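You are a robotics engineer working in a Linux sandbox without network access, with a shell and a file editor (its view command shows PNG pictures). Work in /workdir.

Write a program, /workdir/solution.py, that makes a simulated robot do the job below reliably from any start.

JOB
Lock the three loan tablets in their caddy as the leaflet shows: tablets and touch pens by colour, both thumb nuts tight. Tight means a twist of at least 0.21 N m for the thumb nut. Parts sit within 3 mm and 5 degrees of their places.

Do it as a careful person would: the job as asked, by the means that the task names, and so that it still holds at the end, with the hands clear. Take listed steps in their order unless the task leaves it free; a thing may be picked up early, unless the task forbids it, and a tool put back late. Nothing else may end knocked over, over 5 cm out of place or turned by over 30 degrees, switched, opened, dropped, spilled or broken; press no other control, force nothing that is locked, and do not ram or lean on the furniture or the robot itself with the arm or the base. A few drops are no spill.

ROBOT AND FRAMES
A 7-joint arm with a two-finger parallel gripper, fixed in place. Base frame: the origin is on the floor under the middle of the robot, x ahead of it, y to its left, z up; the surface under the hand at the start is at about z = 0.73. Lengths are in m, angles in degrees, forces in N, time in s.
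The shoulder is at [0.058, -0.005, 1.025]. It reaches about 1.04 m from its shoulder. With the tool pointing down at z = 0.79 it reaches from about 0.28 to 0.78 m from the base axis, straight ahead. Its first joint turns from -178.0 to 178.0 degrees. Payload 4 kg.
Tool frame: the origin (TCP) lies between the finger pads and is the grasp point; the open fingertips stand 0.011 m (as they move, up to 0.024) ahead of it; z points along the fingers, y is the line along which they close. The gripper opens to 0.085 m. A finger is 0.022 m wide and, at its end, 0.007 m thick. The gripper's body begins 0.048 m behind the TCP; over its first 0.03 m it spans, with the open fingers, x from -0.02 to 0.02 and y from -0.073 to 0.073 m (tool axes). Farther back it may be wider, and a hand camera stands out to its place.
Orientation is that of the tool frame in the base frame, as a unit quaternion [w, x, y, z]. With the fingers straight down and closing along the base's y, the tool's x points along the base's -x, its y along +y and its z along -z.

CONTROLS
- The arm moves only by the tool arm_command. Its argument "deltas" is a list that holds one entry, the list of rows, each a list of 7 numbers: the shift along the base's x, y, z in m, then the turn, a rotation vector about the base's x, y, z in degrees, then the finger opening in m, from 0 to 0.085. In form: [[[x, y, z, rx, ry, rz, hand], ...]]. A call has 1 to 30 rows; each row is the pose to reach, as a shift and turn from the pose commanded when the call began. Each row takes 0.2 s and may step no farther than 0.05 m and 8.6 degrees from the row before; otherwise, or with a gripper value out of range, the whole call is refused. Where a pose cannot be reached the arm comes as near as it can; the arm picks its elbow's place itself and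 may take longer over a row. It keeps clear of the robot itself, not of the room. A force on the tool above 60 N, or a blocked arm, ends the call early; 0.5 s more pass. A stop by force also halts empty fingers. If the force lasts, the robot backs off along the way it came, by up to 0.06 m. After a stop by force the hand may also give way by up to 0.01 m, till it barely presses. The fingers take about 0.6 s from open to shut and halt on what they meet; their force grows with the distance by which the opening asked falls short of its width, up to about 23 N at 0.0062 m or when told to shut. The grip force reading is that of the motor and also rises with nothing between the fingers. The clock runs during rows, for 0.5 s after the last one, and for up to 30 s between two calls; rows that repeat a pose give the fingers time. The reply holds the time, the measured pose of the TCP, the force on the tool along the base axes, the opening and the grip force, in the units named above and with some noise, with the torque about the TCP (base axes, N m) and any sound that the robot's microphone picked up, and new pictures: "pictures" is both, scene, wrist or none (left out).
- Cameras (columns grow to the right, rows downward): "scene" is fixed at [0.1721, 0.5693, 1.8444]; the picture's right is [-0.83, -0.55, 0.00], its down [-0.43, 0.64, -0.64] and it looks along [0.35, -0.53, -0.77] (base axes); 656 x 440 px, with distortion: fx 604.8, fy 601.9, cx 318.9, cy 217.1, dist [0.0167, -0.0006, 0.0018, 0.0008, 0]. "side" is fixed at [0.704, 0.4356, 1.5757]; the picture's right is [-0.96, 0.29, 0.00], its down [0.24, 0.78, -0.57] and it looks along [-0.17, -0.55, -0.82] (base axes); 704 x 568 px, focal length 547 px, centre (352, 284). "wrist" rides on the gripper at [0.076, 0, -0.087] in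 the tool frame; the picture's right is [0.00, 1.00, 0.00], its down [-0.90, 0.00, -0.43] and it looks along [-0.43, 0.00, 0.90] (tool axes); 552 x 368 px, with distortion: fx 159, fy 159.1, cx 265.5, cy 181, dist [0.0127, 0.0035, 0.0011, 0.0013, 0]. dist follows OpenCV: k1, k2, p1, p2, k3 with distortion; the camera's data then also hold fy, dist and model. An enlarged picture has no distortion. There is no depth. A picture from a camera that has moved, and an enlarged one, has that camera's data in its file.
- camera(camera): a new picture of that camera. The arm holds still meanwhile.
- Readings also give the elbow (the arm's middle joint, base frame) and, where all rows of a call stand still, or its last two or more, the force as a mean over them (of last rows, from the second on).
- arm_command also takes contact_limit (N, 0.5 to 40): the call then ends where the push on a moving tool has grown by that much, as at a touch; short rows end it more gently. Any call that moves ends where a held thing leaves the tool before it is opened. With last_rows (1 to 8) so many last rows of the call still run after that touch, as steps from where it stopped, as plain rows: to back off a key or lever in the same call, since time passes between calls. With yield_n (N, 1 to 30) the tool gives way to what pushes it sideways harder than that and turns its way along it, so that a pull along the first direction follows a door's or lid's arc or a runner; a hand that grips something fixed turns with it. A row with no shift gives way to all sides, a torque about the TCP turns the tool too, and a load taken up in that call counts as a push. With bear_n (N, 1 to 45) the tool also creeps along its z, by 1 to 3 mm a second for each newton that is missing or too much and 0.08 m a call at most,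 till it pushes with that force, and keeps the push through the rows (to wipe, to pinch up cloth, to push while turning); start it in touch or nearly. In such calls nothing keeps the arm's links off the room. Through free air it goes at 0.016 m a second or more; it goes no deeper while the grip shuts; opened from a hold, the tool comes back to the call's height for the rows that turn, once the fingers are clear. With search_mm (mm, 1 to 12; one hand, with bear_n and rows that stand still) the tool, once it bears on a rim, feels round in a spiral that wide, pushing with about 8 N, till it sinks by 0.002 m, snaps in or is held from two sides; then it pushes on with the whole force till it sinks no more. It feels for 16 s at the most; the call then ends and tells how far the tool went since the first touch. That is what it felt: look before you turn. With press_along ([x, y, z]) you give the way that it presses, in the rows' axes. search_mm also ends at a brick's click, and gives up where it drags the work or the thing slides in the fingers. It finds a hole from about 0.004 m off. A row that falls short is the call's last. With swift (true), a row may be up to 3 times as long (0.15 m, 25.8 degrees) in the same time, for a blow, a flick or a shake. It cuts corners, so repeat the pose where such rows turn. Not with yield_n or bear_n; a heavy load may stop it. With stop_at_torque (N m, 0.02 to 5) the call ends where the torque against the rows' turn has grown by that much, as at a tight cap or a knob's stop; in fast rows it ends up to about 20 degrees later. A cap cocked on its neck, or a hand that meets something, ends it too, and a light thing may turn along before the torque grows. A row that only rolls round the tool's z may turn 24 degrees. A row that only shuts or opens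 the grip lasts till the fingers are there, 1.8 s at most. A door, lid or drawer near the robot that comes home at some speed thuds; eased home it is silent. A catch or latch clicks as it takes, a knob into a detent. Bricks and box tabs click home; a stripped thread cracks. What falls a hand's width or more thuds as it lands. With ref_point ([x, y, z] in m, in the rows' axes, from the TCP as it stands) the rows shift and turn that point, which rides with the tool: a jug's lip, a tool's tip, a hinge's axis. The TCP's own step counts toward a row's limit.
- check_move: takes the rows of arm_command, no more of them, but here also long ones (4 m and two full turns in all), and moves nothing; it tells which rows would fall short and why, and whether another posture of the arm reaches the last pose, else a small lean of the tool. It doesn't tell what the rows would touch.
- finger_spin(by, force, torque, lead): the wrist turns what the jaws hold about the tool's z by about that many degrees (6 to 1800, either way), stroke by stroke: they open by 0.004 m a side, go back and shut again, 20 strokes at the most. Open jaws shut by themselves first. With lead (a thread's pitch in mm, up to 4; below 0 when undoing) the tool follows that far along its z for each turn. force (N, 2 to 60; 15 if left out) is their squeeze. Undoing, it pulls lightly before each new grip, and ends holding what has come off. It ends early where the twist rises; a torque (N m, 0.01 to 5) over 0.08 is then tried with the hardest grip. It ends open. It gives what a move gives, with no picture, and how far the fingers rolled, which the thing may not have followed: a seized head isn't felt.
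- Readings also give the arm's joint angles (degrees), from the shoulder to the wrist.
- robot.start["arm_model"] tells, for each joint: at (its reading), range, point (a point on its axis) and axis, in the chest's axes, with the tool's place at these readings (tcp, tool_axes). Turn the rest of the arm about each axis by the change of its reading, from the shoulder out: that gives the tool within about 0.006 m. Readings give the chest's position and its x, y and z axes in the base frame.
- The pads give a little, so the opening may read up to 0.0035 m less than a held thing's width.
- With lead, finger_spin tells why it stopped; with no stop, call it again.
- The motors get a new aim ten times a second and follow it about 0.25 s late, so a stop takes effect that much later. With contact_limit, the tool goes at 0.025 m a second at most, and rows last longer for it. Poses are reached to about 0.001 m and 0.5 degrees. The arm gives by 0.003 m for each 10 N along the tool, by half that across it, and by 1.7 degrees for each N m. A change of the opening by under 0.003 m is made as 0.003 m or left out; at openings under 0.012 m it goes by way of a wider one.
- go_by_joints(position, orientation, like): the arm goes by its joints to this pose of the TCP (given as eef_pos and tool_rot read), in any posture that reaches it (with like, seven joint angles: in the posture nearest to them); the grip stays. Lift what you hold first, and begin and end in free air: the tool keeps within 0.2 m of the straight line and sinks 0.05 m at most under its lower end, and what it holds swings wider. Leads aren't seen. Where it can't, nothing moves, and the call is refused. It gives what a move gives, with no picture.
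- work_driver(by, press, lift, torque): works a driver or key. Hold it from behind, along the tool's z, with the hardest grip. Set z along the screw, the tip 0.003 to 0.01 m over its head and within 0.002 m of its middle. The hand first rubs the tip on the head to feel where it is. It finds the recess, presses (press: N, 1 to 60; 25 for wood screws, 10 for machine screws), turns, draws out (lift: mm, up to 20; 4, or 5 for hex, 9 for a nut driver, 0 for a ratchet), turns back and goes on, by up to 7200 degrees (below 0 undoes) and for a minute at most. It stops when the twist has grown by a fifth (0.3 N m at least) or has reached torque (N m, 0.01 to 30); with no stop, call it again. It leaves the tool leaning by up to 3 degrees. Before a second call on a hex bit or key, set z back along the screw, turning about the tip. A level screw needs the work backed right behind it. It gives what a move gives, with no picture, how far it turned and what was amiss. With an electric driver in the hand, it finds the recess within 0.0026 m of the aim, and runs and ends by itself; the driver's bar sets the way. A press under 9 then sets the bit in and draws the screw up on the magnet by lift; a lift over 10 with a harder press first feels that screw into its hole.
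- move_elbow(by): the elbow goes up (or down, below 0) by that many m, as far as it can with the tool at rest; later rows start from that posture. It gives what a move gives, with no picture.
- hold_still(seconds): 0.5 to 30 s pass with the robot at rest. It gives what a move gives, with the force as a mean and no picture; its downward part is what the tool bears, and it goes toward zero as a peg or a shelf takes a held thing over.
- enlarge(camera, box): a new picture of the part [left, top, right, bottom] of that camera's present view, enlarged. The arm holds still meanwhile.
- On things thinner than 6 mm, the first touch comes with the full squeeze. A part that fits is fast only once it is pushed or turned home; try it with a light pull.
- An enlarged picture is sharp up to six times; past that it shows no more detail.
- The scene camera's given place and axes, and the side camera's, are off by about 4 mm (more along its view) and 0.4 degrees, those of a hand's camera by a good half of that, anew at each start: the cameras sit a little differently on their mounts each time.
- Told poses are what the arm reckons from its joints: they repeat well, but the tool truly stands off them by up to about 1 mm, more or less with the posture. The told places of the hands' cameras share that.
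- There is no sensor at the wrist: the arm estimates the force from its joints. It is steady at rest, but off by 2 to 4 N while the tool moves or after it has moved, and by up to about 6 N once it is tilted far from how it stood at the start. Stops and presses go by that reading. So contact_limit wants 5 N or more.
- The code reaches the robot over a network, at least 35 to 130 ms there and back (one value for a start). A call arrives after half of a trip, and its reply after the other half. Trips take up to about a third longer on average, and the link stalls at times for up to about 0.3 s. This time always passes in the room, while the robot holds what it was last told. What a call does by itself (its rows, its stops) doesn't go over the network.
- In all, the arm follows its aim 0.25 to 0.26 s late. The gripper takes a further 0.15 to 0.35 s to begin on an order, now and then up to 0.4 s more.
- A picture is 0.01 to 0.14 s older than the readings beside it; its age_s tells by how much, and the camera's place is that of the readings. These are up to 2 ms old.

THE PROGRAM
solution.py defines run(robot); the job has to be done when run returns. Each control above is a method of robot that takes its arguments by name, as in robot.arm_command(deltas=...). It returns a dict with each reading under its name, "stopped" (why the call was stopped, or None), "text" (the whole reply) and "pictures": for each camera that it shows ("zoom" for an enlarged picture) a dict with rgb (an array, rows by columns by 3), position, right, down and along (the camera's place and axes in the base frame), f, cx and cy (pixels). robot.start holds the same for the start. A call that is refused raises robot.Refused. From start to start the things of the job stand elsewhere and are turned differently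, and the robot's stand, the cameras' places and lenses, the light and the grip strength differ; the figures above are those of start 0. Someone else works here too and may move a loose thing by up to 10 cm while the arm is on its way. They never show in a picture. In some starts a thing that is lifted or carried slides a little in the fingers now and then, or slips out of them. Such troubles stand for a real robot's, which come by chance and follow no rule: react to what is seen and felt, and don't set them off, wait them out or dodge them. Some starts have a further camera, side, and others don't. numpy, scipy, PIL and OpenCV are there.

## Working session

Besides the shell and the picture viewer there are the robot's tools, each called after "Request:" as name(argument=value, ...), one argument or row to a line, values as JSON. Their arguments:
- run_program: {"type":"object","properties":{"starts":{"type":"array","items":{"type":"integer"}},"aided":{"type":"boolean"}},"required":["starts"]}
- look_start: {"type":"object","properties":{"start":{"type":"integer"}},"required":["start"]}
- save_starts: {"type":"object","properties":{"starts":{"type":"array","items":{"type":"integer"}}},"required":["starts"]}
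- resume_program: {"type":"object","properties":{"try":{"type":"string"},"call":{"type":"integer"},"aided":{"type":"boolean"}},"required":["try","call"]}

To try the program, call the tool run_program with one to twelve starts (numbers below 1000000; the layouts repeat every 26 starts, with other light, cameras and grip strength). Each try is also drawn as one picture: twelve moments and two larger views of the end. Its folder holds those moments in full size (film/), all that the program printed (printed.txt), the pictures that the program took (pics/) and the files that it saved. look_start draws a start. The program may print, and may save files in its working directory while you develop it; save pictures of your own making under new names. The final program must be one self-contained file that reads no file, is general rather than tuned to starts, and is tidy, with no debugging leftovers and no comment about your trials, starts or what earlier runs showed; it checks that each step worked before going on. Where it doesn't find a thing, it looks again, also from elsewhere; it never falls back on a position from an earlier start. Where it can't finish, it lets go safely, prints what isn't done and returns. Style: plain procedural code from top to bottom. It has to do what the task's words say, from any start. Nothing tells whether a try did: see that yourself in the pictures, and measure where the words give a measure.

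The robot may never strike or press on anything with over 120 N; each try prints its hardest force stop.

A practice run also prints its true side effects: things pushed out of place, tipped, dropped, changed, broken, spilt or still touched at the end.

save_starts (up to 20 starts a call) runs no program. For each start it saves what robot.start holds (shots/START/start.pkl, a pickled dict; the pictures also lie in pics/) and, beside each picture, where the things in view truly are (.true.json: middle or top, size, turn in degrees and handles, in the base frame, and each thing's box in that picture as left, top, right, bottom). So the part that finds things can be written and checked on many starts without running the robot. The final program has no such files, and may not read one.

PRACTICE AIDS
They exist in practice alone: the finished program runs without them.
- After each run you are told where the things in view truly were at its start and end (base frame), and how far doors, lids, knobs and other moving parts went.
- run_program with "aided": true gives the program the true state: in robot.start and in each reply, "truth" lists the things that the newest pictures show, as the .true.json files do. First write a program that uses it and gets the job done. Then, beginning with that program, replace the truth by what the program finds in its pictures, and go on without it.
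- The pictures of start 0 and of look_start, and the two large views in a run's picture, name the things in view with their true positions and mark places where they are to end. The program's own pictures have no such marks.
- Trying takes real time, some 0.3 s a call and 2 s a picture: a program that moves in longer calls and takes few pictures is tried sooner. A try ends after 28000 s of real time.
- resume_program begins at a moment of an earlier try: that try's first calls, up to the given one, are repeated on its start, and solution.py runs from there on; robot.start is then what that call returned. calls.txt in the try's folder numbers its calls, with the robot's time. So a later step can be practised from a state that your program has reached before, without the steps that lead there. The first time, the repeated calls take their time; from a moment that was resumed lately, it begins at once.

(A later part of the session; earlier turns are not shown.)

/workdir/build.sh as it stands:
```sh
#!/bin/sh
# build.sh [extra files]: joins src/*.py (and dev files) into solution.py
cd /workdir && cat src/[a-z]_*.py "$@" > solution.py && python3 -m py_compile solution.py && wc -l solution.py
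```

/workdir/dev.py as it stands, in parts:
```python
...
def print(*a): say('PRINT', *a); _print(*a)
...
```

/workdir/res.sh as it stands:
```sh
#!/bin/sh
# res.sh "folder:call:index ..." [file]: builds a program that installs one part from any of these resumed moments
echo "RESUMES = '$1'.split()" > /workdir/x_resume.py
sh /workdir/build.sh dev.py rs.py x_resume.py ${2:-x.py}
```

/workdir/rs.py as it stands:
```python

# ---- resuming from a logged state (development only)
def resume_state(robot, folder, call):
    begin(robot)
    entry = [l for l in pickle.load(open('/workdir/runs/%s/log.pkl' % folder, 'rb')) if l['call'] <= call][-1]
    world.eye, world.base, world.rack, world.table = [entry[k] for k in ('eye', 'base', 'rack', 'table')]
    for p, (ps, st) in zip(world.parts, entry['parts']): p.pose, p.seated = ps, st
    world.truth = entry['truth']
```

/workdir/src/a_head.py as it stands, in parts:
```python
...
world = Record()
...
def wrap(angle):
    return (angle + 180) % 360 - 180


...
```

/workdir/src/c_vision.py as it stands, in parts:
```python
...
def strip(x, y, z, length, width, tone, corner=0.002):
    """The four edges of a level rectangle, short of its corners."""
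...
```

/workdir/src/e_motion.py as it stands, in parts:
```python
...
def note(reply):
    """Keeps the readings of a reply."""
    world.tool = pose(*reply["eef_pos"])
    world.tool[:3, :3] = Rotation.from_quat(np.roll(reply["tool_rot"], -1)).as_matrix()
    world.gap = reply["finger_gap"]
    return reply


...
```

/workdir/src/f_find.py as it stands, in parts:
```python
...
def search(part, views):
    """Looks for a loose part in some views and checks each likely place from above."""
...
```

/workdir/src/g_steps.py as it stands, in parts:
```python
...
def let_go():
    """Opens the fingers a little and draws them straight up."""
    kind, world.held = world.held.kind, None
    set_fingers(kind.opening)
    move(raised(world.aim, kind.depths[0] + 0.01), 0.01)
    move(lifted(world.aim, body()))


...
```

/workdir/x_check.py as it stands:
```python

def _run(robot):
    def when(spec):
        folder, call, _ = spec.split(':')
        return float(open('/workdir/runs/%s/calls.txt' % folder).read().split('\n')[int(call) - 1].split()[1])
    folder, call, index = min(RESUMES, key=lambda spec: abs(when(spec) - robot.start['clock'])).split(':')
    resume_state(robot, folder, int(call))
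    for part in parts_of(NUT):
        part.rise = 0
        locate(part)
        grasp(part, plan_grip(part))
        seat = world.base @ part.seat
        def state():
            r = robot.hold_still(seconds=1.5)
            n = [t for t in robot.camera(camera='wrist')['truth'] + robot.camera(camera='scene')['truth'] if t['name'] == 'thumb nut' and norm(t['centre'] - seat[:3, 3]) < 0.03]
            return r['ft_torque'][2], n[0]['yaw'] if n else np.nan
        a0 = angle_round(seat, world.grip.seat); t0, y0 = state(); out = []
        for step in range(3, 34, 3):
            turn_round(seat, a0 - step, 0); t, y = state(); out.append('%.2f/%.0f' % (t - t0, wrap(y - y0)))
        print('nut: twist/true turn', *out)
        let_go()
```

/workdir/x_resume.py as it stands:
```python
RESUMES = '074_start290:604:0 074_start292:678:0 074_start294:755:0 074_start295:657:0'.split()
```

Request:
resume_program(
  try="074_start290",
  call=604,
  aided=true,
)

```text
start 290: the program ran to its end; ended at 1763 s after 119 calls; force stops 0; side effects: none; picture: runs/076_start290/film.png
truly, at the start (base frame, m): caddy base middle [0.62, -0.118, 0.815], turned -88.0 degrees; loan tablet middle [0.605, 0.183, 0.803], turned -90.0 degrees; loan tablet middle [0.605, 0.215, 0.803], turned -90.0 degrees; loan tablet middle [0.605, 0.248, 0.803], turned -90.0 degrees; divider middle [0.605, 0.28, 0.776], turned -90.0 degrees; divider middle [0.605, 0.307, 0.776], turned -90.0 degrees; divider middle [0.605, 0.334, 0.776], turned -90.0 degrees; divider middle [0.605, 0.361, 0.776], turned -90.0 degrees; touch pen middle [0.63, 0.42, 0.789], turned -90.0 degrees; touch pen middle [0.67, 0.42, 0.789], turned -90.0 degrees; touch pen middle [0.71, 0.42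, 0.789], turned -90.0 degrees; lock bar middle [0.612, 0.034, 0.736], turned 2.0 degrees; spacer sleeve middle [0.502, 0.077, 0.748], turned 164.0 degrees; spacer sleeve middle [0.55, 0.087, 0.748], turned 37.0 degrees; thumb nut middle [0.45, 0.079, 0.737], turned -114.0 degrees; thumb nut middle [0.437, 0.026, 0.737], turned 175.0 degrees
truly, at the end (base frame, m): caddy base middle [0.62, -0.118, 0.815], turned -89.0 degrees; loan tablet middle [0.634, -0.118, 0.805], turned -89.0 degrees; loan tablet middle [0.634, -0.158, 0.805], turned -89.0 degrees; loan tablet middle [0.633, -0.078, 0.805], turned -89.0 degrees; divider middle [0.633, -0.098, 0.778], turned -89.0 degrees; divider middle [0.634, -0.138, 0.778], turned -89.0 degrees; divider middle [0.632, -0.058, 0.778], turned -89.0 degrees; divider middle [0.635, -0.178, 0.778], turned -89.0 degrees; touch pen middle [0.507, -0.161, 0.791], turned -119.0 degrees; touch pen middle [0.504, -0.08, 0.791], turned -134.0 degrees; touch pen middle [0.506, -0.12, 0.791], turned -119.0 degrees; lock bar middle [0.633, -0.117, 0.882], turned -89.0 degrees; spacer sleeve middle [0.631, -0.03, 0.858], turned 157.0 degrees; spacer sleeve middle [0.636, -0.206, 0.858], turned 8.0 degrees; thumb nut middle [0.636, -0.206, 0.895], turned -141.0 degrees; thumb nut middle [0.632, -0.03, 0.895], turned -178.0 degrees
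nut: twist/true turn 0.15/-1 0.09/-1 -0.15/-1 -0.16/-1 -0.09/-1 -0.37/0 -0.15/0 -0.16/-1 0.17/-1 0.07/-1 -0.04/-2
nut: twist/true turn 0.15/0 0.15/0 0.10/0 -0.01/0 0.30/0 0.39/0 0.44/-1 0.34/-1 0.28/-1 0.27/-1 0.21/-1
```

```bash
cd /workdir && python3 - <<'EOF'
s=open('x_check.py').read()
a=s.index("        a0 = angle_round"); b=s.index("        let_go()")
s=s[:a]+'''        t0, y0 = state()
        if abs(world.grip.choice[0]) < 1:
            for torque in (0.21, 0.26, 0.31):
                r = note(robot.finger_spin(by=60, force=60, torque=torque, lead=1.25)); world.aim = world.tool; t, y = state()
                print('nut: torque', torque, 'true turn %.1f' % wrap(y - y0), [l for l in r['text'].split('\\n') if 'stop' in l or 'roll' in l or 'heard' in l])
        else: print('tilted grip')
'''+s[b:]
open('x_check.py','w').write(s)
EOF
sh res.sh "074_start290:604:0 074_start292:678:0 074_start294:755:0 074_start295:657:0" x_check.py
```

```text
2289 solution.py
```

Request:
resume_program(
  try="074_start290",
  call=604,
  aided=true,
)

```text
start 290: the program ran to its end; ended at 1774 s after 55 calls; force stops 0; side effects: none; picture: runs/077_start290/film.png
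truly, at the start (base frame, m): caddy base middle [0.62, -0.118, 0.815], turned -88.0 degrees; loan tablet middle [0.605, 0.183, 0.803], turned -90.0 degrees; loan tablet middle [0.605, 0.215, 0.803], turned -90.0 degrees; loan tablet middle [0.605, 0.248, 0.803], turned -90.0 degrees; divider middle [0.605, 0.28, 0.776], turned -90.0 degrees; divider middle [0.605, 0.307, 0.776], turned -90.0 degrees; divider middle [0.605, 0.334, 0.776], turned -90.0 degrees; divider middle [0.605, 0.361, 0.776], turned -90.0 degrees; touch pen middle [0.63, 0.42, 0.789], turned -90.0 degrees; touch pen middle [0.67, 0.42, 0.789], turned -90.0 degrees; touch pen middle [0.71, 0.42, 0.789], turned -90.0 degrees; lock bar middle [0.612, 0.034, 0.736], turned 2.0 degrees; spacer sleeve middle [0.502, 0.077, 0.748], turned 164.0 degrees; spacer sleeve middle [0.55, 0.087, 0.748], turned 37.0 degrees; thumb nut middle [0.45, 0.079, 0.737], turned -114.0 degrees; thumb nut middle [0.437, 0.026, 0.737], turned 175.0 degrees
truly, at the end (base frame, m): caddy base middle [0.62, -0.118, 0.815], turned -89.0 degrees; loan tablet middle [0.634, -0.118, 0.805], turned -89.0 degrees; loan tablet middle [0.634, -0.158, 0.805], turned -89.0 degrees; loan tablet middle [0.633, -0.078, 0.805], turned -89.0 degrees; divider middle [0.633, -0.098, 0.778], turned -89.0 degrees; divider middle [0.634, -0.137, 0.778], turned -89.0 degrees; divider middle [0.632, -0.058, 0.778], turned -89.0 degrees; divider middle [0.635, -0.178, 0.778], turned -89.0 degrees; touch pen middle [0.507, -0.161, 0.791], turned -119.0 degrees; touch pen middle [0.504, -0.08, 0.791], turned -134.0 degrees; touch pen middle [0.506, -0.12, 0.791], turned -119.0 degrees; lock bar middle [0.633, -0.117, 0.882], turned -89.0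 degrees; spacer sleeve middle [0.631, -0.03, 0.858], turned 157.0 degrees; spacer sleeve middle [0.636, -0.206, 0.858], turned 8.0 degrees; thumb nut middle [0.636, -0.206, 0.895], turned -140.0 degrees; thumb nut middle [0.631, -0.03, 0.895], turned -177.0 degrees
nut: torque 0.21 true turn -1.0 ['fingers rolled: 16.0', 'stopped: the twist at the wrist rose to the torque asked for']
nut: torque 0.26 true turn -1.0 ['fingers rolled: 1.0', 'stopped: the twist at the wrist rose to the torque asked for']
nut: torque 0.31 true turn -1.0 ['fingers rolled: 1.0', 'stopped: the twist at the wrist rose to the torque asked for']
nut: torque 0.21 true turn 0.0 ['fingers rolled: 2.0', 'stopped: the twist at the wrist rose to the torque asked for']
nut: torque 0.26 true turn 0.0 ['fingers rolled: 1.0', 'stopped: the twist at the wrist rose to the torque asked for']
nut: torque 0.31 true turn 0.0 ['fingers rolled: 60.0']
```

Request:
resume_program(
  try="074_start295",
  call=657,
  aided=true,
)

```text
start 295: the program ran to its end; ended at 1920 s after 55 calls; force stops 0; side effects: none; picture: runs/078_start295/film.png
truly, at the start (base frame, m): caddy base middle [0.649, -0.155, 0.815], turned -92.0 degrees; loan tablet middle [0.655, 0.133, 0.803], turned -90.0 degrees; loan tablet middle [0.655, 0.165, 0.803], turned -90.0 degrees; loan tablet middle [0.655, 0.198, 0.803], turned -90.0 degrees; divider middle [0.655, 0.23, 0.776], turned -90.0 degrees; divider middle [0.655, 0.257, 0.776], turned -90.0 degrees; divider middle [0.655, 0.284, 0.776], turned -90.0 degrees; divider middle [0.655, 0.311, 0.776], turned -90.0 degrees; touch pen middle [0.68, 0.37, 0.789], turned -90.0 degrees; touch pen middle [0.72, 0.37, 0.789], turned -90.0 degrees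; touch pen middle [0.76, 0.37, 0.789], turned -90.0 degrees; lock bar middle [0.632, 0.019, 0.736], turned 0.0 degrees; spacer sleeve middle [0.609, 0.338, 0.748], turned 140.0 degrees; spacer sleeve middle [0.457, 0.168, 0.748], turned -69.0 degrees; thumb nut middle [0.465, -0.013, 0.737], turned 20.0 degrees; thumb nut middle [0.516, 0.071, 0.737], turned -84.0 degrees
truly, at the end (base frame, m): caddy base middle [0.65, -0.155, 0.815], turned -92.0 degrees; loan tablet middle [0.664, -0.155, 0.805], turned -92.0 degrees; loan tablet middle [0.662, -0.196, 0.805], turned -92.0 degrees; loan tablet middle [0.665, -0.115, 0.805], turned -92.0 degrees; divider middle [0.664, -0.135, 0.778], turned -92.0 degrees; divider middle [0.663, -0.175, 0.778], turned -92.0 degrees; divider middle [0.665, -0.095, 0.778], turned -92.0 degrees; divider middle [0.661, -0.215, 0.778], turned -92.0 degrees; touch pen middle [0.535, -0.19, 0.791], turned -127.0 degrees; touch pen middle [0.538, -0.111, 0.791], turned -137.0 degrees; touch pen middle [0.536, -0.151, 0.791], turned -122.0 degrees; lock bar middle [0.664, -0.155, 0.882], turned -92.0 degrees; spacer sleeve middle [0.661, -0.243, 0.858], turned 32.0 degrees; spacer sleeve middle [0.667, -0.067, 0.858], turned -104.0 degrees; thumb nut middle [0.661, -0.243, 0.895], turned 6.0 degrees; thumb nut middle [0.667, -0.067, 0.895], turned -94.0 degrees
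nut: torque 0.21 true turn 0.0 ['fingers rolled: 2.0', 'stopped: the twist at the wrist rose to the torque asked for']
nut: torque 0.26 true turn 0.0 ['fingers rolled: 21.0', 'stopped: the twist at the wrist rose to the torque asked for']
nut: torque 0.31 true turn -1.0 ['fingers rolled: 60.0']
nut: torque 0.21 true turn 0.0 ['fingers rolled: 2.0', 'stopped: the twist at the wrist rose to the torque asked for']
nut: torque 0.26 true turn -1.0 ['fingers rolled: 0.0', 'stopped: the twist at the wrist rose to the torque asked for']
nut: torque 0.31 true turn -1.0 ['fingers rolled: 60.0']
```

```bash
cd /workdir && python3 - <<'EOF'
import glob,re
out=[]
for d in sorted(glob.glob('runs/07[45]_*')+glob.glob('runs/06[37]_*')):
    try: L=open(d+'/dev.txt').read().split('\n')
    except: continue
    nut=False; F=[];tilt=[];end=[]; last=''
    for l in L:
        if 'INSTALL' in l:
            if nut and last: end.append(last)
            nut='thumb nut' in l; last=''
        if nut and 'taken gap' in l: F.append(float(re.search(r' F (\S+)',l).group(1)))
        if nut and ' grip (' in l: tilt.append(re.search(r'grip \(([^,]*),',l).group(1)[-6:])
        if nut and 'turned to' in l: last=' '.join(l.split()[6:8])
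    if F: out.append((min(F),d[5:],F,tilt,end,open(d+'/calls.txt').read().strip().split('\n')[-1].split()[0]))
for o in sorted(out)[:14]+sorted(out)[-3:]: print(o)
print([o for o in out if o[1][-3:] in ('290','295')])
EOF
```

```text
(19.0, '063_start261', [19.0, 20.1], ['32', '8'], ['- 0.49', 'FIRED 0.34'], '675')
(19.4, '067_start278', [19.6, 19.6, 19.8, 19.6, 19.8, 20.5, 20.0, 19.7, 19.8, 19.7, 20.3, 20.0, 19.5, 19.4], ['16', '16', '0', '0', '0', '0', '0', '0', '0', '0', '0', '0', '0', '0'], ['- 0.39'], '1029')
(20.4, '067_start273', [21.2, 20.4], ['0', '0'], ['- 0.38', '- 0.28'], '658')
(21.3, '063_start266', [22.4, 21.3], ['0', '0'], ['FIRED 0.38', '- 0.38'], '625')
(21.4, '063_start264', [21.4, 21.6], ['0', '0'], ['- 0.28', 'FIRED 0.38'], '650')
(21.5, '067_start272', [22.0, 21.5], ['0', '-8'], ['- 0.28', '- 0.34'], '640')
(21.6, '063_start271', [21.9, 21.6], ['-8', '0'], ['- 0.44', 'FIRED 0.38'], '715')
(23.6, '063_start268', [24.3, 23.6, 24.1], ['0', '0', '0'], ['FIRED 0.48', '- 0.48'], '653')
(23.7, '075_start306', [23.7, 24.6], ['0', '0'], ['- 0.28', '- 0.28'], '629')
(23.8, '067_start277', [23.8, 23.9], ['0', '0'], ['FIRED 0.28', '- 0.28'], '615')
(23.9, '075_start297', [23.9, 23.9], ['-8', '0'], ['- 0.34', '- 0.38'], '656')
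(26.6, '074_start284', [27.1, 26.6, 26.8, 26.6], ['0', '0', '0', '-16'], ['FIRED 0.28', '- 0.39'], '748')
(26.6, '075_start302', [27.2, 27.3, 26.6, 26.8], ['0', '0', '0', '0'], ['FIRED 0.28', 'FIRED 0.28'], '722')
(26.8, '074_start292', [26.8, 27.4], ['0', '0', '0'], ['- 0.48', 'FIRED 0.38'], '678')
(41.9, '063_start260', [42.1, 41.9], ['8', '0'], ['FIRED 0.44', 'FIRED 0.28'], '632')
(44.0, '074_start293', [44.0, 44.0], ['16', '0'], ['FIRED 0.39', '- 0.28'], '642')
(45.0, '075_start296', [45.0, 45.2], ['8', '0'], ['FIRED 0.34', 'FIRED 0.28'], '614')
[(28.4, '074_start290', [28.9, 28.4], ['0', '0'], ['- 0.28', '- 0.28'], '604'), (28.7, '074_start295', [29.4, 28.7], ['0', '0'], ['- 0.28', 'FIRED 0.28'], '657')]
```

```bash
cd /workdir && ls && cat x_check.py && cat res.sh && cat build.sh && wc -l src/*.py
```

```text
__pycache__
build.sh
col.py
cs.sh
dev.py
e1.py
e2.py
e3.py
ed1.py
ev.sh
geo1.py
geo2.py
geo3.py
geo4.py
lay.py
lg.sh
lib0.py
lv.py
mk.sh
mkds.py
off.py
p.py
pics
res.sh
rs.py
runs
shots
solution.py
src
src_024
src_0705
src_0830
src_0900
src_1000
src_1030
src_1110
src_1200
src_1300
src_1320
src_1435
start0
stn.py
stn2.py
stn_boxes.txt
stop1.py
stop2.py
sub.py
t1.py
t10.py
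t11.py
t13.py
t2.py
t24.py
t3.py
t30.py
t31.py
t32.py
t4.py
t5.py
t6.py
t7.py
t8.py
t9.py
tb.py
tb24.py
tbar.py
tcov.py
tcov2.py
tcov3.py
te.py
tend.py
teq.py
tgeo.py
tile.py
tl.py
tnut.py
tpl.py
tpl2.py
tpl3.py
tpl4.py
tplan.py
track.py
track2.py
track3.py
track4.py
tri.py
ts.py
tseat.py
tseat2.py
tstray.py
ttab.py
ttab2.py
ttip.py
x.py
x005.npy
x009.npy
x2.py
x_check.py
x_edges.py
x_resume.py
x_scoop.py
xdrop.py
xfall.py
xgo.py
xonly.py
xtab.py

def _run(robot):
    def when(spec):
        folder, call, _ = spec.split(':')
        return float(open('/workdir/runs/%s/calls.txt' % folder).read().split('\n')[int(call) - 1].split()[1])
    folder, call, index = min(RESUMES, key=lambda spec: abs(when(spec) - robot.start['clock'])).split(':')
    resume_state(robot, folder, int(call))
    for part in parts_of(NUT):
        part.rise = 0
        locate(part)
        grasp(part, plan_grip(part))
        seat = world.base @ part.seat
        def state():
            r = robot.hold_still(seconds=1.5)
            n = [t for t in robot.camera(camera='wrist')['truth'] + robot.camera(camera='scene')['truth'] if t['name'] == 'thumb nut' and norm(t['centre'] - seat[:3, 3]) < 0.03]
            return r['ft_torque'][2], n[0]['yaw'] if n else np.nan
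        t0, y0 = state()
        if abs(world.grip.choice[0]) < 1:
            for torque in (0.21, 0.26, 0.31):
                r = note(robot.finger_spin(by=60, force=60, torque=torque, lead=1.25)); world.aim = world.tool; t, y = state()
                print('nut: torque', torque, 'true turn %.1f' % wrap(y - y0), [l for l in r['text'].split('\n') if 'stop' in l or 'roll' in l or 'heard' in l])
        else: print('tilted grip')
        let_go()
#!/bin/sh
# res.sh "folder:call:index ..." [file]: builds a program that installs one part from any of these resumed moments
echo "RESUMES = '$1'.split()" > /workdir/x_resume.py
sh /workdir/build.sh dev.py rs.py x_resume.py ${2:-x.py}
#!/bin/sh
# build.sh [extra files]: joins src/*.py (and dev files) into solution.py
cd /workdir && cat src/[a-z]_*.py "$@" > solution.py && python3 -m py_compile solution.py && wc -l solution.py
   181 src/a_head.py
   102 src/b_solids.py
   251 src/c_vision.py
    92 src/d_models.py
   200 src/e_motion.py
   268 src/f_find.py
   250 src/f_stray.py
   374 src/g_steps.py
   241 src/g_tumbled.py
   166 src/h_run.py
  2125 total
```

```bash
cd /workdir && cat src/g_steps.py
```

```text
# ---------------------------------------------------------------------------------- choosing a grip
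# A grip tells the tool's pose in the part's frame as it takes the part (taking) and as it carries it (hold),
# and by how much that frame is turned where the part is taken (start) and in the caddy (seat).  A grip with
# no seat only brings the part to a pose (stand) from which it can be taken there.

def grip_poses(kind, tilt, depth, offset, lean):
    """The tool in a part's frame as it takes the part, and once the part has lined up with the pads."""
    sine = np.sin(np.radians(tilt))
    anchor = -0.012 * sine          # the point of the fingertip's edge that is over the offset
    height = kind.size[2] - depth + PAD * abs(sine) + anchor * sine
    height += kind.opening / 2 * abs(np.sin(np.radians(lean)))
    return [pose(offset, 0, height) @ tool_down(0, tilt, roll) @ pose(-anchor, 0, -FINGERTIP) for roll in (lean, 0)]


def promise(goal):
    """How much to hope for from a pose of the tool or a part, by how often the like of it was just tried in vain."""
    alike = [norm((goal - other)[:3, 3]) < 0.012 and norm(turn_between(goal, other)) < 20 for other in world.tried]
    return 0.4 ** sum(alike)


def ease(kind, frame, hold, rise, solids):
    """Rates a grip on a part that is to rise straight up from a pose.

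    The rating is the room round the gripper in mm, up to 4, less a little for an awkward arm."""
    low, high = frame @ hold, raised(frame @ hold, rise)
    joints = posture(low)
    if joints is None or posture(high) is None:
        return -np.inf
    top = lifted(high, body(kind, hold))
    lean = norm(turn_between(high, top))
    if posture(top) is None:
        return -np.inf
    tools = [low] + [blend(high, top, share) for share in (0.15, 0.3, 0.5) if lean > 1]
    points = np.vstack([apply(tool, gripper_points(kind.opening)) for tool in tools])
    room_left = clearance(points, solids) * (points[:, 2].min() > world.table - 0.0005)
    awkwardness = (joints[6] / 170) ** 2 + max(0, 20 - joints[5]) / 50 + lean / 30
    return 1000 * min(room_left, 0.004) * promise(low) - awkwardness


def near(solids, frame):
    """The solids round a place, the upright ones drawn down to the floor, as the hand comes and goes from above."""
    close = [solid for solid in solids if clearance(raised(frame, 0.05)[None, :3, 3], [solid]) < 0.32]
    return [(place, [*low[:2], -1] if upright(place) else low, high) for place, low, high in close]


def ease_in_caddy(part, turn, hold, solids):
    """Rates a grip on a part in its seat; a nut needs room for a stroke as well."""
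    seats = [world.base @ part.seat @ pose(yaw=turn + more) for more in ((0, -30, -60) if part.kind is NUT else (0,))]
    return min(ease(part.kind, seat, hold, part.kind.entry + 0.012, solids) for seat in seats)


def grip_choices(kind, frame):
    """Tilts, depths, offsets and leans.  A fallen pen or sleeve is taken aslant, with the corners of the pads."""
    if frame[2, 2] > 0.7:
        return list(product((0, 8, -8, 16, -16, 24, 32, 40), kind.depths, kind.offsets, kind.leans))
    tilts = np.radians([45, 55, 65] if kind in (PEN, SLEEVE) else [])
    offsets = (PAD + 0.012 * np.sin(tilts)) * np.cos(tilts) - kind.size[1] / 2 + 0.0007
    return [(way * np.degrees(tilt), kind.depths[0] + 0.008, -way * offset, 0)
            for tilt, offset in zip(tilts, offsets) for way in (1, -1)]


def choose_grip(part, frame):
    """The grip that has most room on the part both in this pose and in the caddy, or None if there is none."""
    kind = part.kind
    at_start, at_seat = (near(surroundings(part), place) for place in (frame, world.base @ part.seat))

    def cost(choice):
        tilt, depth, offset, lean = choice
        shallowness = 3 * (1 - depth / kind.depths[0]) ** 2 + 60 * (kind.depths[0] - depth)
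        return 0.015 * abs(tilt) + shallowness + 35 * abs(offset) + 0.05 * abs(lean)

    best = Record(rating=-np.inf, ease=-np.inf)
    for choice in sorted(grip_choices(kind, frame), key=cost):
        if best.rating > 4 - cost(choice):
            break
        taking, hold = grip_poses(kind, *choice)
        starts = {turn: ease(kind, frame @ pose(yaw=turn), taking, DRAW_OUT, at_start) for turn in kind.turns}
        if max(starts.values()) - cost(choice) <= best.rating or max(starts.values()) < 0.1:
            continue
        seats = {turn: ease_in_caddy(part, turn, hold, at_seat) for turn in kind.turns}
        if kind is TABLET or part.seated:
            start = seat = max(kind.turns, key=lambda turn: min(starts[turn], seats[turn]))
        else:
            start, seat = max(starts, key=starts.get), max(seats, key=seats.get)
        least = min(starts[start], seats[seat])
        if least - cost(choice) > best.rating and least >= 0.1:
            best = Record(rating=least - cost(choice), ease=least, choice=choice,
                          start=start, seat=seat, taking=taking, hold=hold)
    return best if best.ease > 0 else None


# ------------------------------------------------------------------------------ taking and fitting

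def holding(kind):
    """Whether the fingers stand as far apart as such a part is wide."""
    return abs(world.gap - kind.size[1]) < 0.003


def check_hold():
    if not holding(world.held.kind):
        raise Setback("it has left the fingers")


def carry_to(frame):
    """The pose of the tool that puts the held part into a pose."""
    return frame @ world.hold


def height_over(frame):
    """How far the held part is above a pose."""
    return world.tool[2, 3] - carry_to(frame)[2, 3]


def seat_of(part):
    """The pose that the held part is to have in the caddy."""
    return world.base @ part.seat @ pose(yaw=world.grip.seat)


def close_on(frame, tool):
    """Shuts the fingers on a part, and notes by how much the tool has missed its pose in the part's frame."""
    world.hold = shifted(world.grip.hold, (inv(frame) @ world.tool - tool)[:3, 3] * [1, 0, 1])
    set_fingers(0.0)


def grasp(part, grip):
    """Grips a part, after a last look between the fingers if it stands upright."""
    kind, rise = part.kind, grip.choice[1] + 0.014
    world.opening, world.grip = kind.opening, grip
    world.tried.append(part.pose @ pose(yaw=grip.start) @ grip.taking)
    across = part.pose[:3, :3] @ direction(grip.start + 90)
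    back = [0, 0, 1] - across * across[2]
    travel(shifted(part.pose @ pose(yaw=grip.start) @ grip.taking, rise * back))
    if upright(part.pose):
        view = take_view(top_of(kind, part.pose))
        found = fit_part(view, part, part.pose, blockers(view, part), 0.003, 0 if kind is DIVIDER else 0.004)
        if found.share > 0.55:
            part.pose = found.pose
        elif found.share < 0.3 and not part.seated:
            raise Setback("it is no longer where it was")
    frame = part.pose @ pose(yaw=grip.start)
    move(shifted(frame @ grip.taking, (rise - 0.008) * back), 0.005)
    move(frame @ grip.taking, 0.004, contact_limit=8)
    close_on(frame, grip.taking)
    if world.gap < kind.size[1] - 0.003:
        raise Setback("the fingers shut on nothing")
    world.held, world.tried, part.fell = part, [], None


def lift(part):
    """Draws the held part up.  Leaning jaws are first centred on it, so that it does not jam in its slot."""
    _, depth, _, lean = world.grip.choice
    aside = 0.6 * depth * np.tan(np.radians(lean)) * (part.kind in PLATES)
    frame = part.pose @ pose(yaw=world.grip.start)

    def path(share):
        return raised(frame @ pose(0, aside * min(1, 6 * share)) @ world.grip.taking, share * DRAW_OUT)

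    if glide(path, 0.005) or not holding(part.kind):
        raise Setback("it did not come up between the fingers")
    move(lifted(world.aim, body()), 0.02)


def let_go():
    """Opens the fingers a little and draws them straight up."""
    kind, world.held = world.held.kind, None
    set_fingers(kind.opening)
    move(raised(world.aim, kind.depths[0] + 0.01), 0.01)
    move(lifted(world.aim, body()))


def push(poses, **options):
    """Takes the held part through poses until it meets something; tells whether it did."""
    stopped = send([carry_to(frame) for frame in poses], **options)
    check_hold()
    return bool(stopped)


def lower(frame, step):
    """Lowers the held part towards a pose until it meets something; how far above the pose it then is."""
    glide(arc(world.aim, carry_to(frame)), step, contact_limit=8)
    check_hold()
    return height_over(frame)


def wiggle_down(start, depth, across, along=0.0):
    """Lowers the held part from a pose by some depth, wiggling it to find its opening; tells whether it got there."""
    phases = np.arange(1, 31) * np.pi / 3
    swell = np.minimum(1, np.minimum(phases, phases[-1] - phases) / np.pi)
    shifts = zip(swell * along * np.cos(phases), swell * across * np.sin(phases), depth * phases / phases[-1])
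    return not push([raised(start @ pose(x, y), -down) for x, y, down in shifts], contact_limit=12)


def slot_in(kind, seat):
    """Puts one corner of the held plate into its slot, draws it against the slot's end and lowers the rest."""
    half, slope = kind.size[0] / 2, np.degrees(0.0056 / kind.size[0])

    def cornered(depth, shift, share=1.0):
        return seat @ pose(shift - half, 0, SLOT_DEPTH - depth, pitch=-share * slope) @ pose(half)

    stations = [cornered(0.0035, 0.002), cornered(0.0035, -0.0022), cornered(0.011, -0.0018), cornered(0.013, 0, 0)]
    move(carry_to(cornered(-0.016, 0.002)), 0.004)
    if lower(cornered(-0.002, 0.002), 0.002) > 0.002 or not wiggle_down(cornered(-0.002, 0.002), 0.0055, 0.002):
        return
    way = [blend(start, end, share) for start, end in pairwise(stations) for share in np.linspace(0, 1, 8)[1:]]
    if not push(way, contact_limit=12):
        lower(seat, 0.002)


def square_up(part, stand):
    """Stands the held plate on a flat place, grips it anew and sees where its end is."""
    move(carry_to(raised(stand, 0.022)), 0.004)
    lower(stand, 0.002)
    stand = stand @ pose((inv(stand) @ world.tool @ inv(world.hold))[0, 3])
    set_fingers(part.kind.opening)
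    move(stand @ world.grip.hold, 0.003)
    close_on(stand, world.grip.hold)
    check_hold()
    frame = world.tool @ inv(world.hold)
    view = take_view(top_of(part.kind, frame)[2:], 0.02)
    frame = frame @ pose(overhang(view, part, frame, 1))
    end, _ = plate_end(part.kind, part.colour or "light", seen_from(view, frame), 1)
    found = fit(view, end, frame, (0.01, 0, 0, 0, 0, 0), reach=0.0015)
    if found.support > 0.7:
        world.hold = inv(found.pose) @ world.tool
    move(raised(world.aim, 0.016), 0.004)


def insert_plate(part):
    """Puts a plate into its slot; if it does not go in, it is squared up on the base beside the slot."""
    for shift in part.kind.shifts:
        seat = seat_of(part)
        slot_in(part.kind, seat @ pose(shift))
        if height_over(seat) < part.kind.slack:
            return
        move(carry_to(raised(seat, SLOT_DEPTH + 0.022)), 0.004)
        inwards = world.base[:3, 1] * (1 if part.seat[1, 3] <= 0 else -1)
        square_up(part, raised(shifted(seat, 0.009 * inwards), SLOT_DEPTH))
        if not track_base(0.0015):
            break
    raise Setback("it does not go into its slot")


def work_down(frame, entry):
    """Lowers the held part into a pose, wiggling it into its opening and past any ledge on the way."""
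    move(carry_to(raised(frame, entry + 0.016)), 0.004)
    left = entry + 0.002 + lower(raised(frame, entry + 0.002), 0.002)
    for _ in range(2):
        if left > 0.001 and wiggle_down(raised(frame, left), min(0.006, left), 0.0015, 0.0015):
            left = lower(frame, 0.003)
    hanging = {SLEEVE.name: SLEEVE.slack, BAR.name: 0.003}.get(world.held.kind.name, np.inf)
    for _ in range(4):
        if hanging < height_over(frame) < entry - 0.005:
            push([world.aim @ inv(world.hold)] * 3, search_mm=2, bear_n=6, press_along=[0, 0, -1])
    return height_over(frame)


def insert_peg(part):
    """Lowers a pen into its hole or a part over its post, trying along the pads where it lands on the rim."""
    kind = part.kind
    bottom = THREAD if kind is NUT else 0
    for shift in kind.shifts:
        if work_down(seat_of(part) @ pose(shift, 0, bottom), kind.entry - bottom) < kind.slack:
            return
    raise Setback("it does not go in")


def insert(part):
    """Brings the held part over its place and lowers it in."""
    for _ in range(2):
        travel(carry_to(raised(seat_of(part), part.kind.entry + 0.018)))
        if track_base(0.0015):
            break
        find_base()
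        if ease_in_caddy(part, world.grip.seat, world.hold, surroundings(part)) < 0.1:
            put_back(part)
            raise Setback("the base has been moved to where this grip does not do")
    if part.kind in PLATES:
        insert_plate(part)
    else:
        insert_peg(part)
    part.seated = True
    part.rise = np.clip(height_over(seat_of(part)), 0, THREAD) if part.kind is NUT else 0


def put_back(part):
    """Puts the held part down where it was taken from."""
    frame = part.pose @ pose(yaw=world.grip.start)
    travel(carry_to(raised(frame, DRAW_OUT + 0.01)))
    if part.kind in LOOSE or not upright(frame):
        lower(frame, 0.002)
    else:
        for shift in (0, 0.003, -0.003, 0.006, -0.006):
            if work_down(frame @ pose(shift), RACK_TOP - RACK_FLOOR) < 0.01:
                break
    part.fell = part.pose
    let_go()


# -------------------------------------------------------------------------------- tightening a nut

def stroke_of(part):
    """The angles between which the tool has room and reach to turn round the nut's post."""
    seat, ends = world.base @ part.seat, []
    solids = near(surroundings(part), seat)
    for way in (5, -5):
        angle = world.grip.seat
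        while (abs(angle - world.grip.seat) < 80
               and ease(NUT, seat @ pose(yaw=angle + way), world.hold, THREAD, solids) > 0.1):
            angle += way
        ends.append(angle)
    return ends


def angle_round(seat, near_angle):
    """How the tool is turned round a post."""
    return near_angle + wrap(heading(inv(seat) @ world.aim @ inv(world.hold)) - near_angle)


def turn_round(seat, angle, height, **options):
    """Turns the tool round a post to an angle, as it goes to a height above the nut's seat.

    Tells whether the twist stopped it."""
    start = np.array([(world.aim - carry_to(seat))[2, 3], angle_round(seat, angle)])

    def path(share):
        rise, turn = start + share * ([height, angle] - start)
        return carry_to(seat @ pose(z=rise, yaw=turn))

    stopped = glide(path, 0.03, **options)
    if stopped and "torque" not in stopped:
        raise Setback(f"the hand was stopped as it turned ({stopped})")
    if norm((world.tool @ inv(world.hold) - seat)[:2, 3]) > 0.004:
        raise Setback("the post is no longer where it was")
    return bool(stopped)


def pads_slip(seat, start):
    """Turns the nut in small steps.  If it stays behind, the pads ride over its corners and the fingers part."""
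    gaps = [world.gap]
    for step in range(6, 43, 6):
        turn_round(seat, start - step, 0)
        gaps.append(world.gap)
    return (gaps - np.minimum.accumulate(gaps)).max() > 0.00055


def screw_down(part):
    """Turns the held nut down its post stroke by stroke.

    It is tight when it bears the twist, and again right at the start of the next stroke, or when it holds
    against the slipping pads of the hardest grip, which takes more.  The twist reads the worse the more the
    tool is tilted, so the limit is raised whenever it is reached by a nut that still has to be running free."""
    seat, (start, end) = world.base @ part.seat, stroke_of(part)
    limit, borne, slipping = TIGHT + 0.4 * abs(world.hold[2, 0]), False, False
    while part.rise > -0.005:
        angle = angle_round(seat, end)
        goal = max(end, angle - 30) if slipping else end
        resisted = turn_round(seat, goal, max(0, part.rise - PITCH * (angle - goal) / 360), stop_at_torque=limit)
        stroke = angle - angle_round(seat, end)
        part.rise -= PITCH * max(stroke, 15) / 360
        if slipping or borne and resisted and stroke < 20:
            part.tight = True
            return
        borne = resisted and part.rise < 0.002
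        if resisted and not borne:
            limit += 0.1
        set_fingers(NUT.opening)
        turn_round(seat, start, max(0, part.rise))
        set_fingers(0.0)
        if not holding(NUT):
            raise Setback("it is no longer on its post")
        slipping = part.rise < 0 and not resisted and pads_slip(seat, start)
    raise Setback("it does not come tight")
```

```bash
cd /workdir && cat src/a_head.py && cat rs.py && sh res.sh "067_start273:658:0 063_start264:650:0 063_start261:675:0" x_check.py
```

```text
"""Locks the three loan tablets in their caddy, in the leaflet's order.

Dividers, tablets, touch pens, sleeves, lock bar, thumb nuts: each part is found with the hand
camera, gripped in a way that keeps the hand clear of its neighbours, lowered into its place by
feel and checked in a picture.  Lengths are in metres, angles in degrees, poses are 4 x 4 matrices.
"""
from contextlib import suppress
from functools import lru_cache
from itertools import chain, pairwise, product
from types import SimpleNamespace as Record

import cv2
import numpy as np
from numpy.linalg import inv, norm
from scipy.optimize import least_squares
from scipy.spatial.transform import Rotation

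# The robot.
SHOULDER = np.array([0.06, 0.0, 1.025])
UPPER_ARM, FOREARM, HAND = 0.4208, 0.3143, 0.3095
FINGERTIP = 0.0232                      # how far the nearly shut fingers end ahead of the TCP
PAD = 0.011                             # half the width of a finger
WIDE = 0.085
# A finger's outline: distance back from its tip, thickness, half width.
FINGER = np.array([[0.000, 0.007, 0.011], [0.010, 0.008, 0.011], [0.013, 0.013, 0.012],
                   [0.034, 0.015, 0.0135], [0.039, 0.023, 0.0195], [0.050, 0.031, 0.0195],
                   [0.088, 0.061, 0.0195], [0.104, 0.061, 0.0195]])

# The table and the caddy.  The caddy's frame lies in the middle of its slots, on its top face,
# with x along the slots, away from the pen holes.
TABLE = 0.730
BASE_HEIGHT = 0.026
SLOT_DEPTH = 0.020
COLOUR_ROWS = {"pink": 0.04, "teal": 0.0, "yellow": -0.04}
DIVIDER_ROWS = (-0.06, 0.06, -0.02, 0.02)
PEN_HOLES = -0.128
POST_ROWS = (-0.088, 0.088)
POST_SHOULDER, POST_TOP = 0.084, 0.143
PITCH, THREAD = 0.00125, 0.007          # a nut goes down this far in one turn, and in all
TIGHT = 0.28                            # the twist (N m) that a nut is to bear: 0.21 and a margin
CLEAR = TABLE + BASE_HEIGHT + POST_TOP + 0.022      # whatever is above this height passes over everything

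# The rack.  Its frame lies on the table under the middle tablet, with y towards the dividers.
RACK_FLOOR, RACK_TOP = 0.004, 0.0273
RACK_NEAR, RACK_LEFT = -0.1165, 0.1565  # its end towards the robot and its side towards the pens
RACK_TABLETS = (0.0325, 0.0, -0.0325)
RACK_DIVIDERS = (0.1457, 0.1187, 0.0917, 0.0647)
RACK_PENS = ((0.025, 0.2045), (0.065, 0.2045), (0.105, 0.2045))
KIT_RADIUS = 0.55                       # what lies farther from the rack belongs to other kits
DRAW_OUT = 0.035                        # a part that has risen this far is out of its slot

# The kinds of parts.  A part's frame lies in the middle of its underside.
#   size, corner      its length, width and height, and the radius of a plate's upper corners
#   tone              its colour, if all of the kind have the same
#   opening           the finger opening to take it with
#   turns             the turns at which it can be gripped
#   depths, offsets   how deep and how far off its middle it may be gripped, best first
#   leans             how far the jaws may lean across it
#   leeway            how far off its middle a fallen plate may be gripped
#   entry             how far it goes down after meeting its slot or post
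#   slack             how much of that way may be left, as it may have slid in the fingers
#   shifts            the shifts along the pads with which it is tried, for the same reason
ANY_TURN = tuple(range(0, 360, 15))
DIVIDER = Record(name="divider", size=(0.160, 0.004, 0.085), corner=0.013, tone="pale", opening=0.012, turns=(0, 180),
                 depths=(0.026, 0.021, 0.015, 0.009), offsets=(0, -0.006, -0.012, -0.018),
                 leans=(0, -7, 7, -14, 14, -18, 18), leeway=0.066,
                 entry=SLOT_DEPTH, slack=0.003, shifts=(0, 0, 0, 0.002, -0.002))
TABLET = Record(name="tablet", size=(0.213, 0.007, 0.138), corner=0.008, opening=0.016, turns=(0, 180),
                depths=(0.030, 0.024, 0.018, 0.012), offsets=(0,), leans=(0, -7, 7, -14, 14), leeway=0.024,
                entry=SLOT_DEPTH, slack=0.003, shifts=DIVIDER.shifts)
PEN = Record(name="touch pen", size=(0.009, 0.009, 0.110), opening=0.017, turns=ANY_TURN,
             depths=(0.028, 0.020, 0.014, 0.010), offsets=(0, -0.004), leans=(0,),
             entry=SLOT_DEPTH, slack=0.015, shifts=(0, 0.002, -0.002, 0.004, -0.004, 0.006, -0.006, 0.008, -0.008))
SLEEVE = Record(name="sleeve", size=(0.018, 0.018, 0.036), tone="dark", opening=0.028, turns=ANY_TURN,
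                depths=(0.022, 0.015, 0.010), offsets=(0, -0.004, -0.008), leans=(0,),
                entry=0.059, slack=0.018, shifts=(0, 0.002, -0.002))
BAR = Record(name="lock bar", size=(0.204, 0.024, 0.012), tone="red", opening=0.034, turns=(0, 180),
             depths=(0.0095,), offsets=(0, -0.01, 0.01, -0.02, 0.02, -0.03, 0.03), leans=(0, -4, 4, -8, 8),
             entry=0.023, slack=0.0075, shifts=(0,))
NUT = Record(name="thumb nut", size=(0.030, 0.030, 0.014), tone="yellow", opening=0.040, turns=ANY_TURN,
             depths=(0.0115,), offsets=(0,), leans=(0,),
             entry=0.011, slack=0.0015, shifts=(0,))
PLATES = (DIVIDER, TABLET)
ROUND = (PEN, SLEEVE, NUT)
LOOSE = (SLEEVE, BAR, NUT)              # these lie about on the table; the others stand in the rack
PEN_TIP = 0.0135                        # the length of a pen's dark cone
NUT_HUB, NUT_WHEEL = 0.004, 0.009       # the height of the hub under a nut's wheel, and that of the wheel's middle

# Weights on the logarithms of red, green and blue whose sum is higher inside an edge than outside it.
# Those of the colours add up to nought, so that shadows make no edge.
TONES = {"dark": (-0.33, -0.34, -0.33), "light": (0.33, 0.34, 0.33), "pink": (0.5, -1.0, 0.5),
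         "teal": (-1.0, 0.6, 0.4), "yellow": (0.3, 0.7, -1.0), "red": (1.0, -0.7, -0.3),
         "wood": (1.0, 0.0, -1.0), "grey": (-1.0, 0.0, 1.0), "pale": (-0.8, 0.2, 1.2)}
RIDGE = 0.19                            # the least by which a plate's top edge stands out in its tone
FAR = 9.0                               # a depth beyond everything in the room

# What the program knows about the robot and the room; begin() fills it.
#   tool, gap           the tool's pose and the finger opening as last read
#   aim, opening        the same as last ordered
#   eye, views          the hand camera's pose on the tool, and the views that it took from high up
#   table, rack, base   the table's height and the poses of the rack and of the caddy
#   parts               the parts of the job, see list_parts()
#   held, grip, hold    the part in the hand, the grip chosen for it and the tool's pose in the part's frame
#   tried               the poses that were tried in vain since the fingers last got hold of a part
world = Record()


class Setback(Exception):
    """A step did not work out; the message says what was seen or felt."""


class DeadEnd(Setback):
    """A part was not found anywhere, or no way to get at it."""


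# ------------------------------------------------------------------------------------------- poses

def pose(x=0.0, y=0.0, z=0.0, yaw=0.0, pitch=0.0, roll=0.0):
    angles = np.radians([yaw, pitch, roll])
    (sy, sp, sr), (cy, cp, cr) = np.sin(angles).tolist(), np.cos(angles).tolist()
    return np.array([[cy * cp, cy * sp * sr - sy * cr, cy * sp * cr + sy * sr, x],
                     [sy * cp, sy * sp * sr + cy * cr, sy * sp * cr - cy * sr, y],
                     [-sp, cp * sr, cp * cr, z],
                     [0, 0, 0, 1]])


def apply(frame, points):
    return np.asarray(points) @ frame[:3, :3].T + frame[:3, 3]


def shifted(frame, shift):
    moved = frame.copy()
    moved[:3, 3] += shift
    return moved


def raised(frame, height):
    return shifted(frame, [0, 0, height])


def wrap(angle):
    return (angle + 180) % 360 - 180


def heading(frame):
    """The turn of a frame about the vertical; for the tool, the side on which its camera is."""
    side = frame[:2, 1] * np.sign(frame[2, 2])
    return np.degrees(np.arctan2(-side[0], side[1]))


def upright(frame):
    return frame[2, 2] > np.cos(np.radians(4))


def unit(vectors):
    return vectors / norm(vectors, axis=-1, keepdims=True)


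def azimuth(vector):
    return np.degrees(np.arctan2(vector[1], vector[0]))


def bearing(point):
    """The direction of a point as seen from the shoulder."""
    return azimuth(point[:2] - SHOULDER[:2])


def radius(point):
    """The level distance of a point from the shoulder."""
    return norm(point[:2] - SHOULDER[:2])


def direction(angle):
    return np.array([np.cos(np.radians(angle)), np.sin(np.radians(angle)), 0.0])


def tool_down(yaw, tilt=0.0, lean=0.0):
    """The tool pointing down, tilted to point towards its camera's side and leaned across its jaws."""
    return pose(yaw=yaw, roll=lean) @ pose(pitch=-tilt, roll=180)



# ---- resuming from a logged state (development only)
def resume_state(robot, folder, call):
    begin(robot)
    entry = [l for l in pickle.load(open('/workdir/runs/%s/log.pkl' % folder, 'rb')) if l['call'] <= call][-1]
    world.eye, world.base, world.rack, world.table = [entry[k] for k in ('eye', 'base', 'rack', 'table')]
    for p, (ps, st) in zip(world.parts, entry['parts']): p.pose, p.seated = ps, st
    world.truth = entry['truth']
2289 solution.py
```

Request:
resume_program(
  try="067_start273",
  call=658,
  aided=true,
)

```text
start 273: the program ran to its end; ended at 1917 s after 55 calls; force stops 0; side effects: none; picture: runs/079_start273/film.png
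truly, at the start (base frame, m): caddy base middle [0.656, -0.109, 0.815], turned -91.0 degrees; loan tablet middle [0.655, 0.183, 0.803], turned -90.0 degrees; loan tablet middle [0.655, 0.215, 0.803], turned -90.0 degrees; loan tablet middle [0.655, 0.248, 0.803], turned -90.0 degrees; divider middle [0.655, 0.28, 0.776], turned -90.0 degrees; divider middle [0.655, 0.307, 0.776], turned -90.0 degrees; divider middle [0.655, 0.334, 0.776], turned -90.0 degrees; divider middle [0.655, 0.361, 0.776], turned -90.0 degrees; touch pen middle [0.68, 0.42, 0.789], turned -90.0 degrees; touch pen middle [0.72, 0.42, 0.789], turned -90.0 degrees; touch pen middle [0.76, 0.42, 0.789], turned -90.0 degrees; lock bar middle [0.703, 0.034, 0.736], turned 2.0 degrees; spacer sleeve middle [0.605, 0.416, 0.748], turned 63.0 degrees; spacer sleeve middle [0.614, 0.127, 0.748], turned -135.0 degrees; thumb nut middle [0.529, 0.126, 0.737], turned 39.0 degrees; thumb nut middle [0.536, 0.068, 0.737], turned -92.0 degrees
truly, at the end (base frame, m): caddy base middle [0.657, -0.109, 0.815], turned -91.0 degrees; loan tablet middle [0.67, -0.11, 0.805], turned -91.0 degrees; loan tablet middle [0.67, -0.15, 0.805], turned -91.0 degrees; loan tablet middle [0.672, -0.07, 0.805], turned -91.0 degrees; divider middle [0.671, -0.09, 0.778], turned -91.0 degrees; divider middle [0.67, -0.13, 0.778], turned -91.0 degrees; divider middle [0.671, -0.049, 0.778], turned -91.0 degrees; divider middle [0.669, -0.169, 0.778], turned -91.0 degrees; touch pen middle [0.542, -0.147, 0.791], turned -123.0 degrees; touch pen middle [0.543, -0.067, 0.791], turned -121.0 degrees; touch pen middle [0.542, -0.107, 0.791], turned -108.0 degrees; lock bar middle [0.671, -0.11, 0.882], turned -91.0 degrees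; spacer sleeve middle [0.669, -0.198, 0.858], turned 9.0 degrees; spacer sleeve middle [0.672, -0.022, 0.858], turned -159.0 degrees; thumb nut middle [0.672, -0.022, 0.895], turned 30.0 degrees; thumb nut middle [0.669, -0.198, 0.895], turned -114.0 degrees
nut: torque 0.21 true turn 0.0 ['fingers rolled: 21.0', 'stopped: the twist at the wrist rose to the torque asked for']
nut: torque 0.26 true turn 0.0 ['fingers rolled: 60.0']
nut: torque 0.31 true turn -1.0 ['fingers rolled: 60.0']
nut: torque 0.21 true turn 0.0 ['fingers rolled: 11.0', 'stopped: the twist at the wrist rose to the torque asked for']
nut: torque 0.26 true turn 0.0 ['fingers rolled: 0.0', 'stopped: the twist at the wrist rose to the torque asked for']
nut: torque 0.31 true turn 0.0 ['fingers rolled: 60.0']
```

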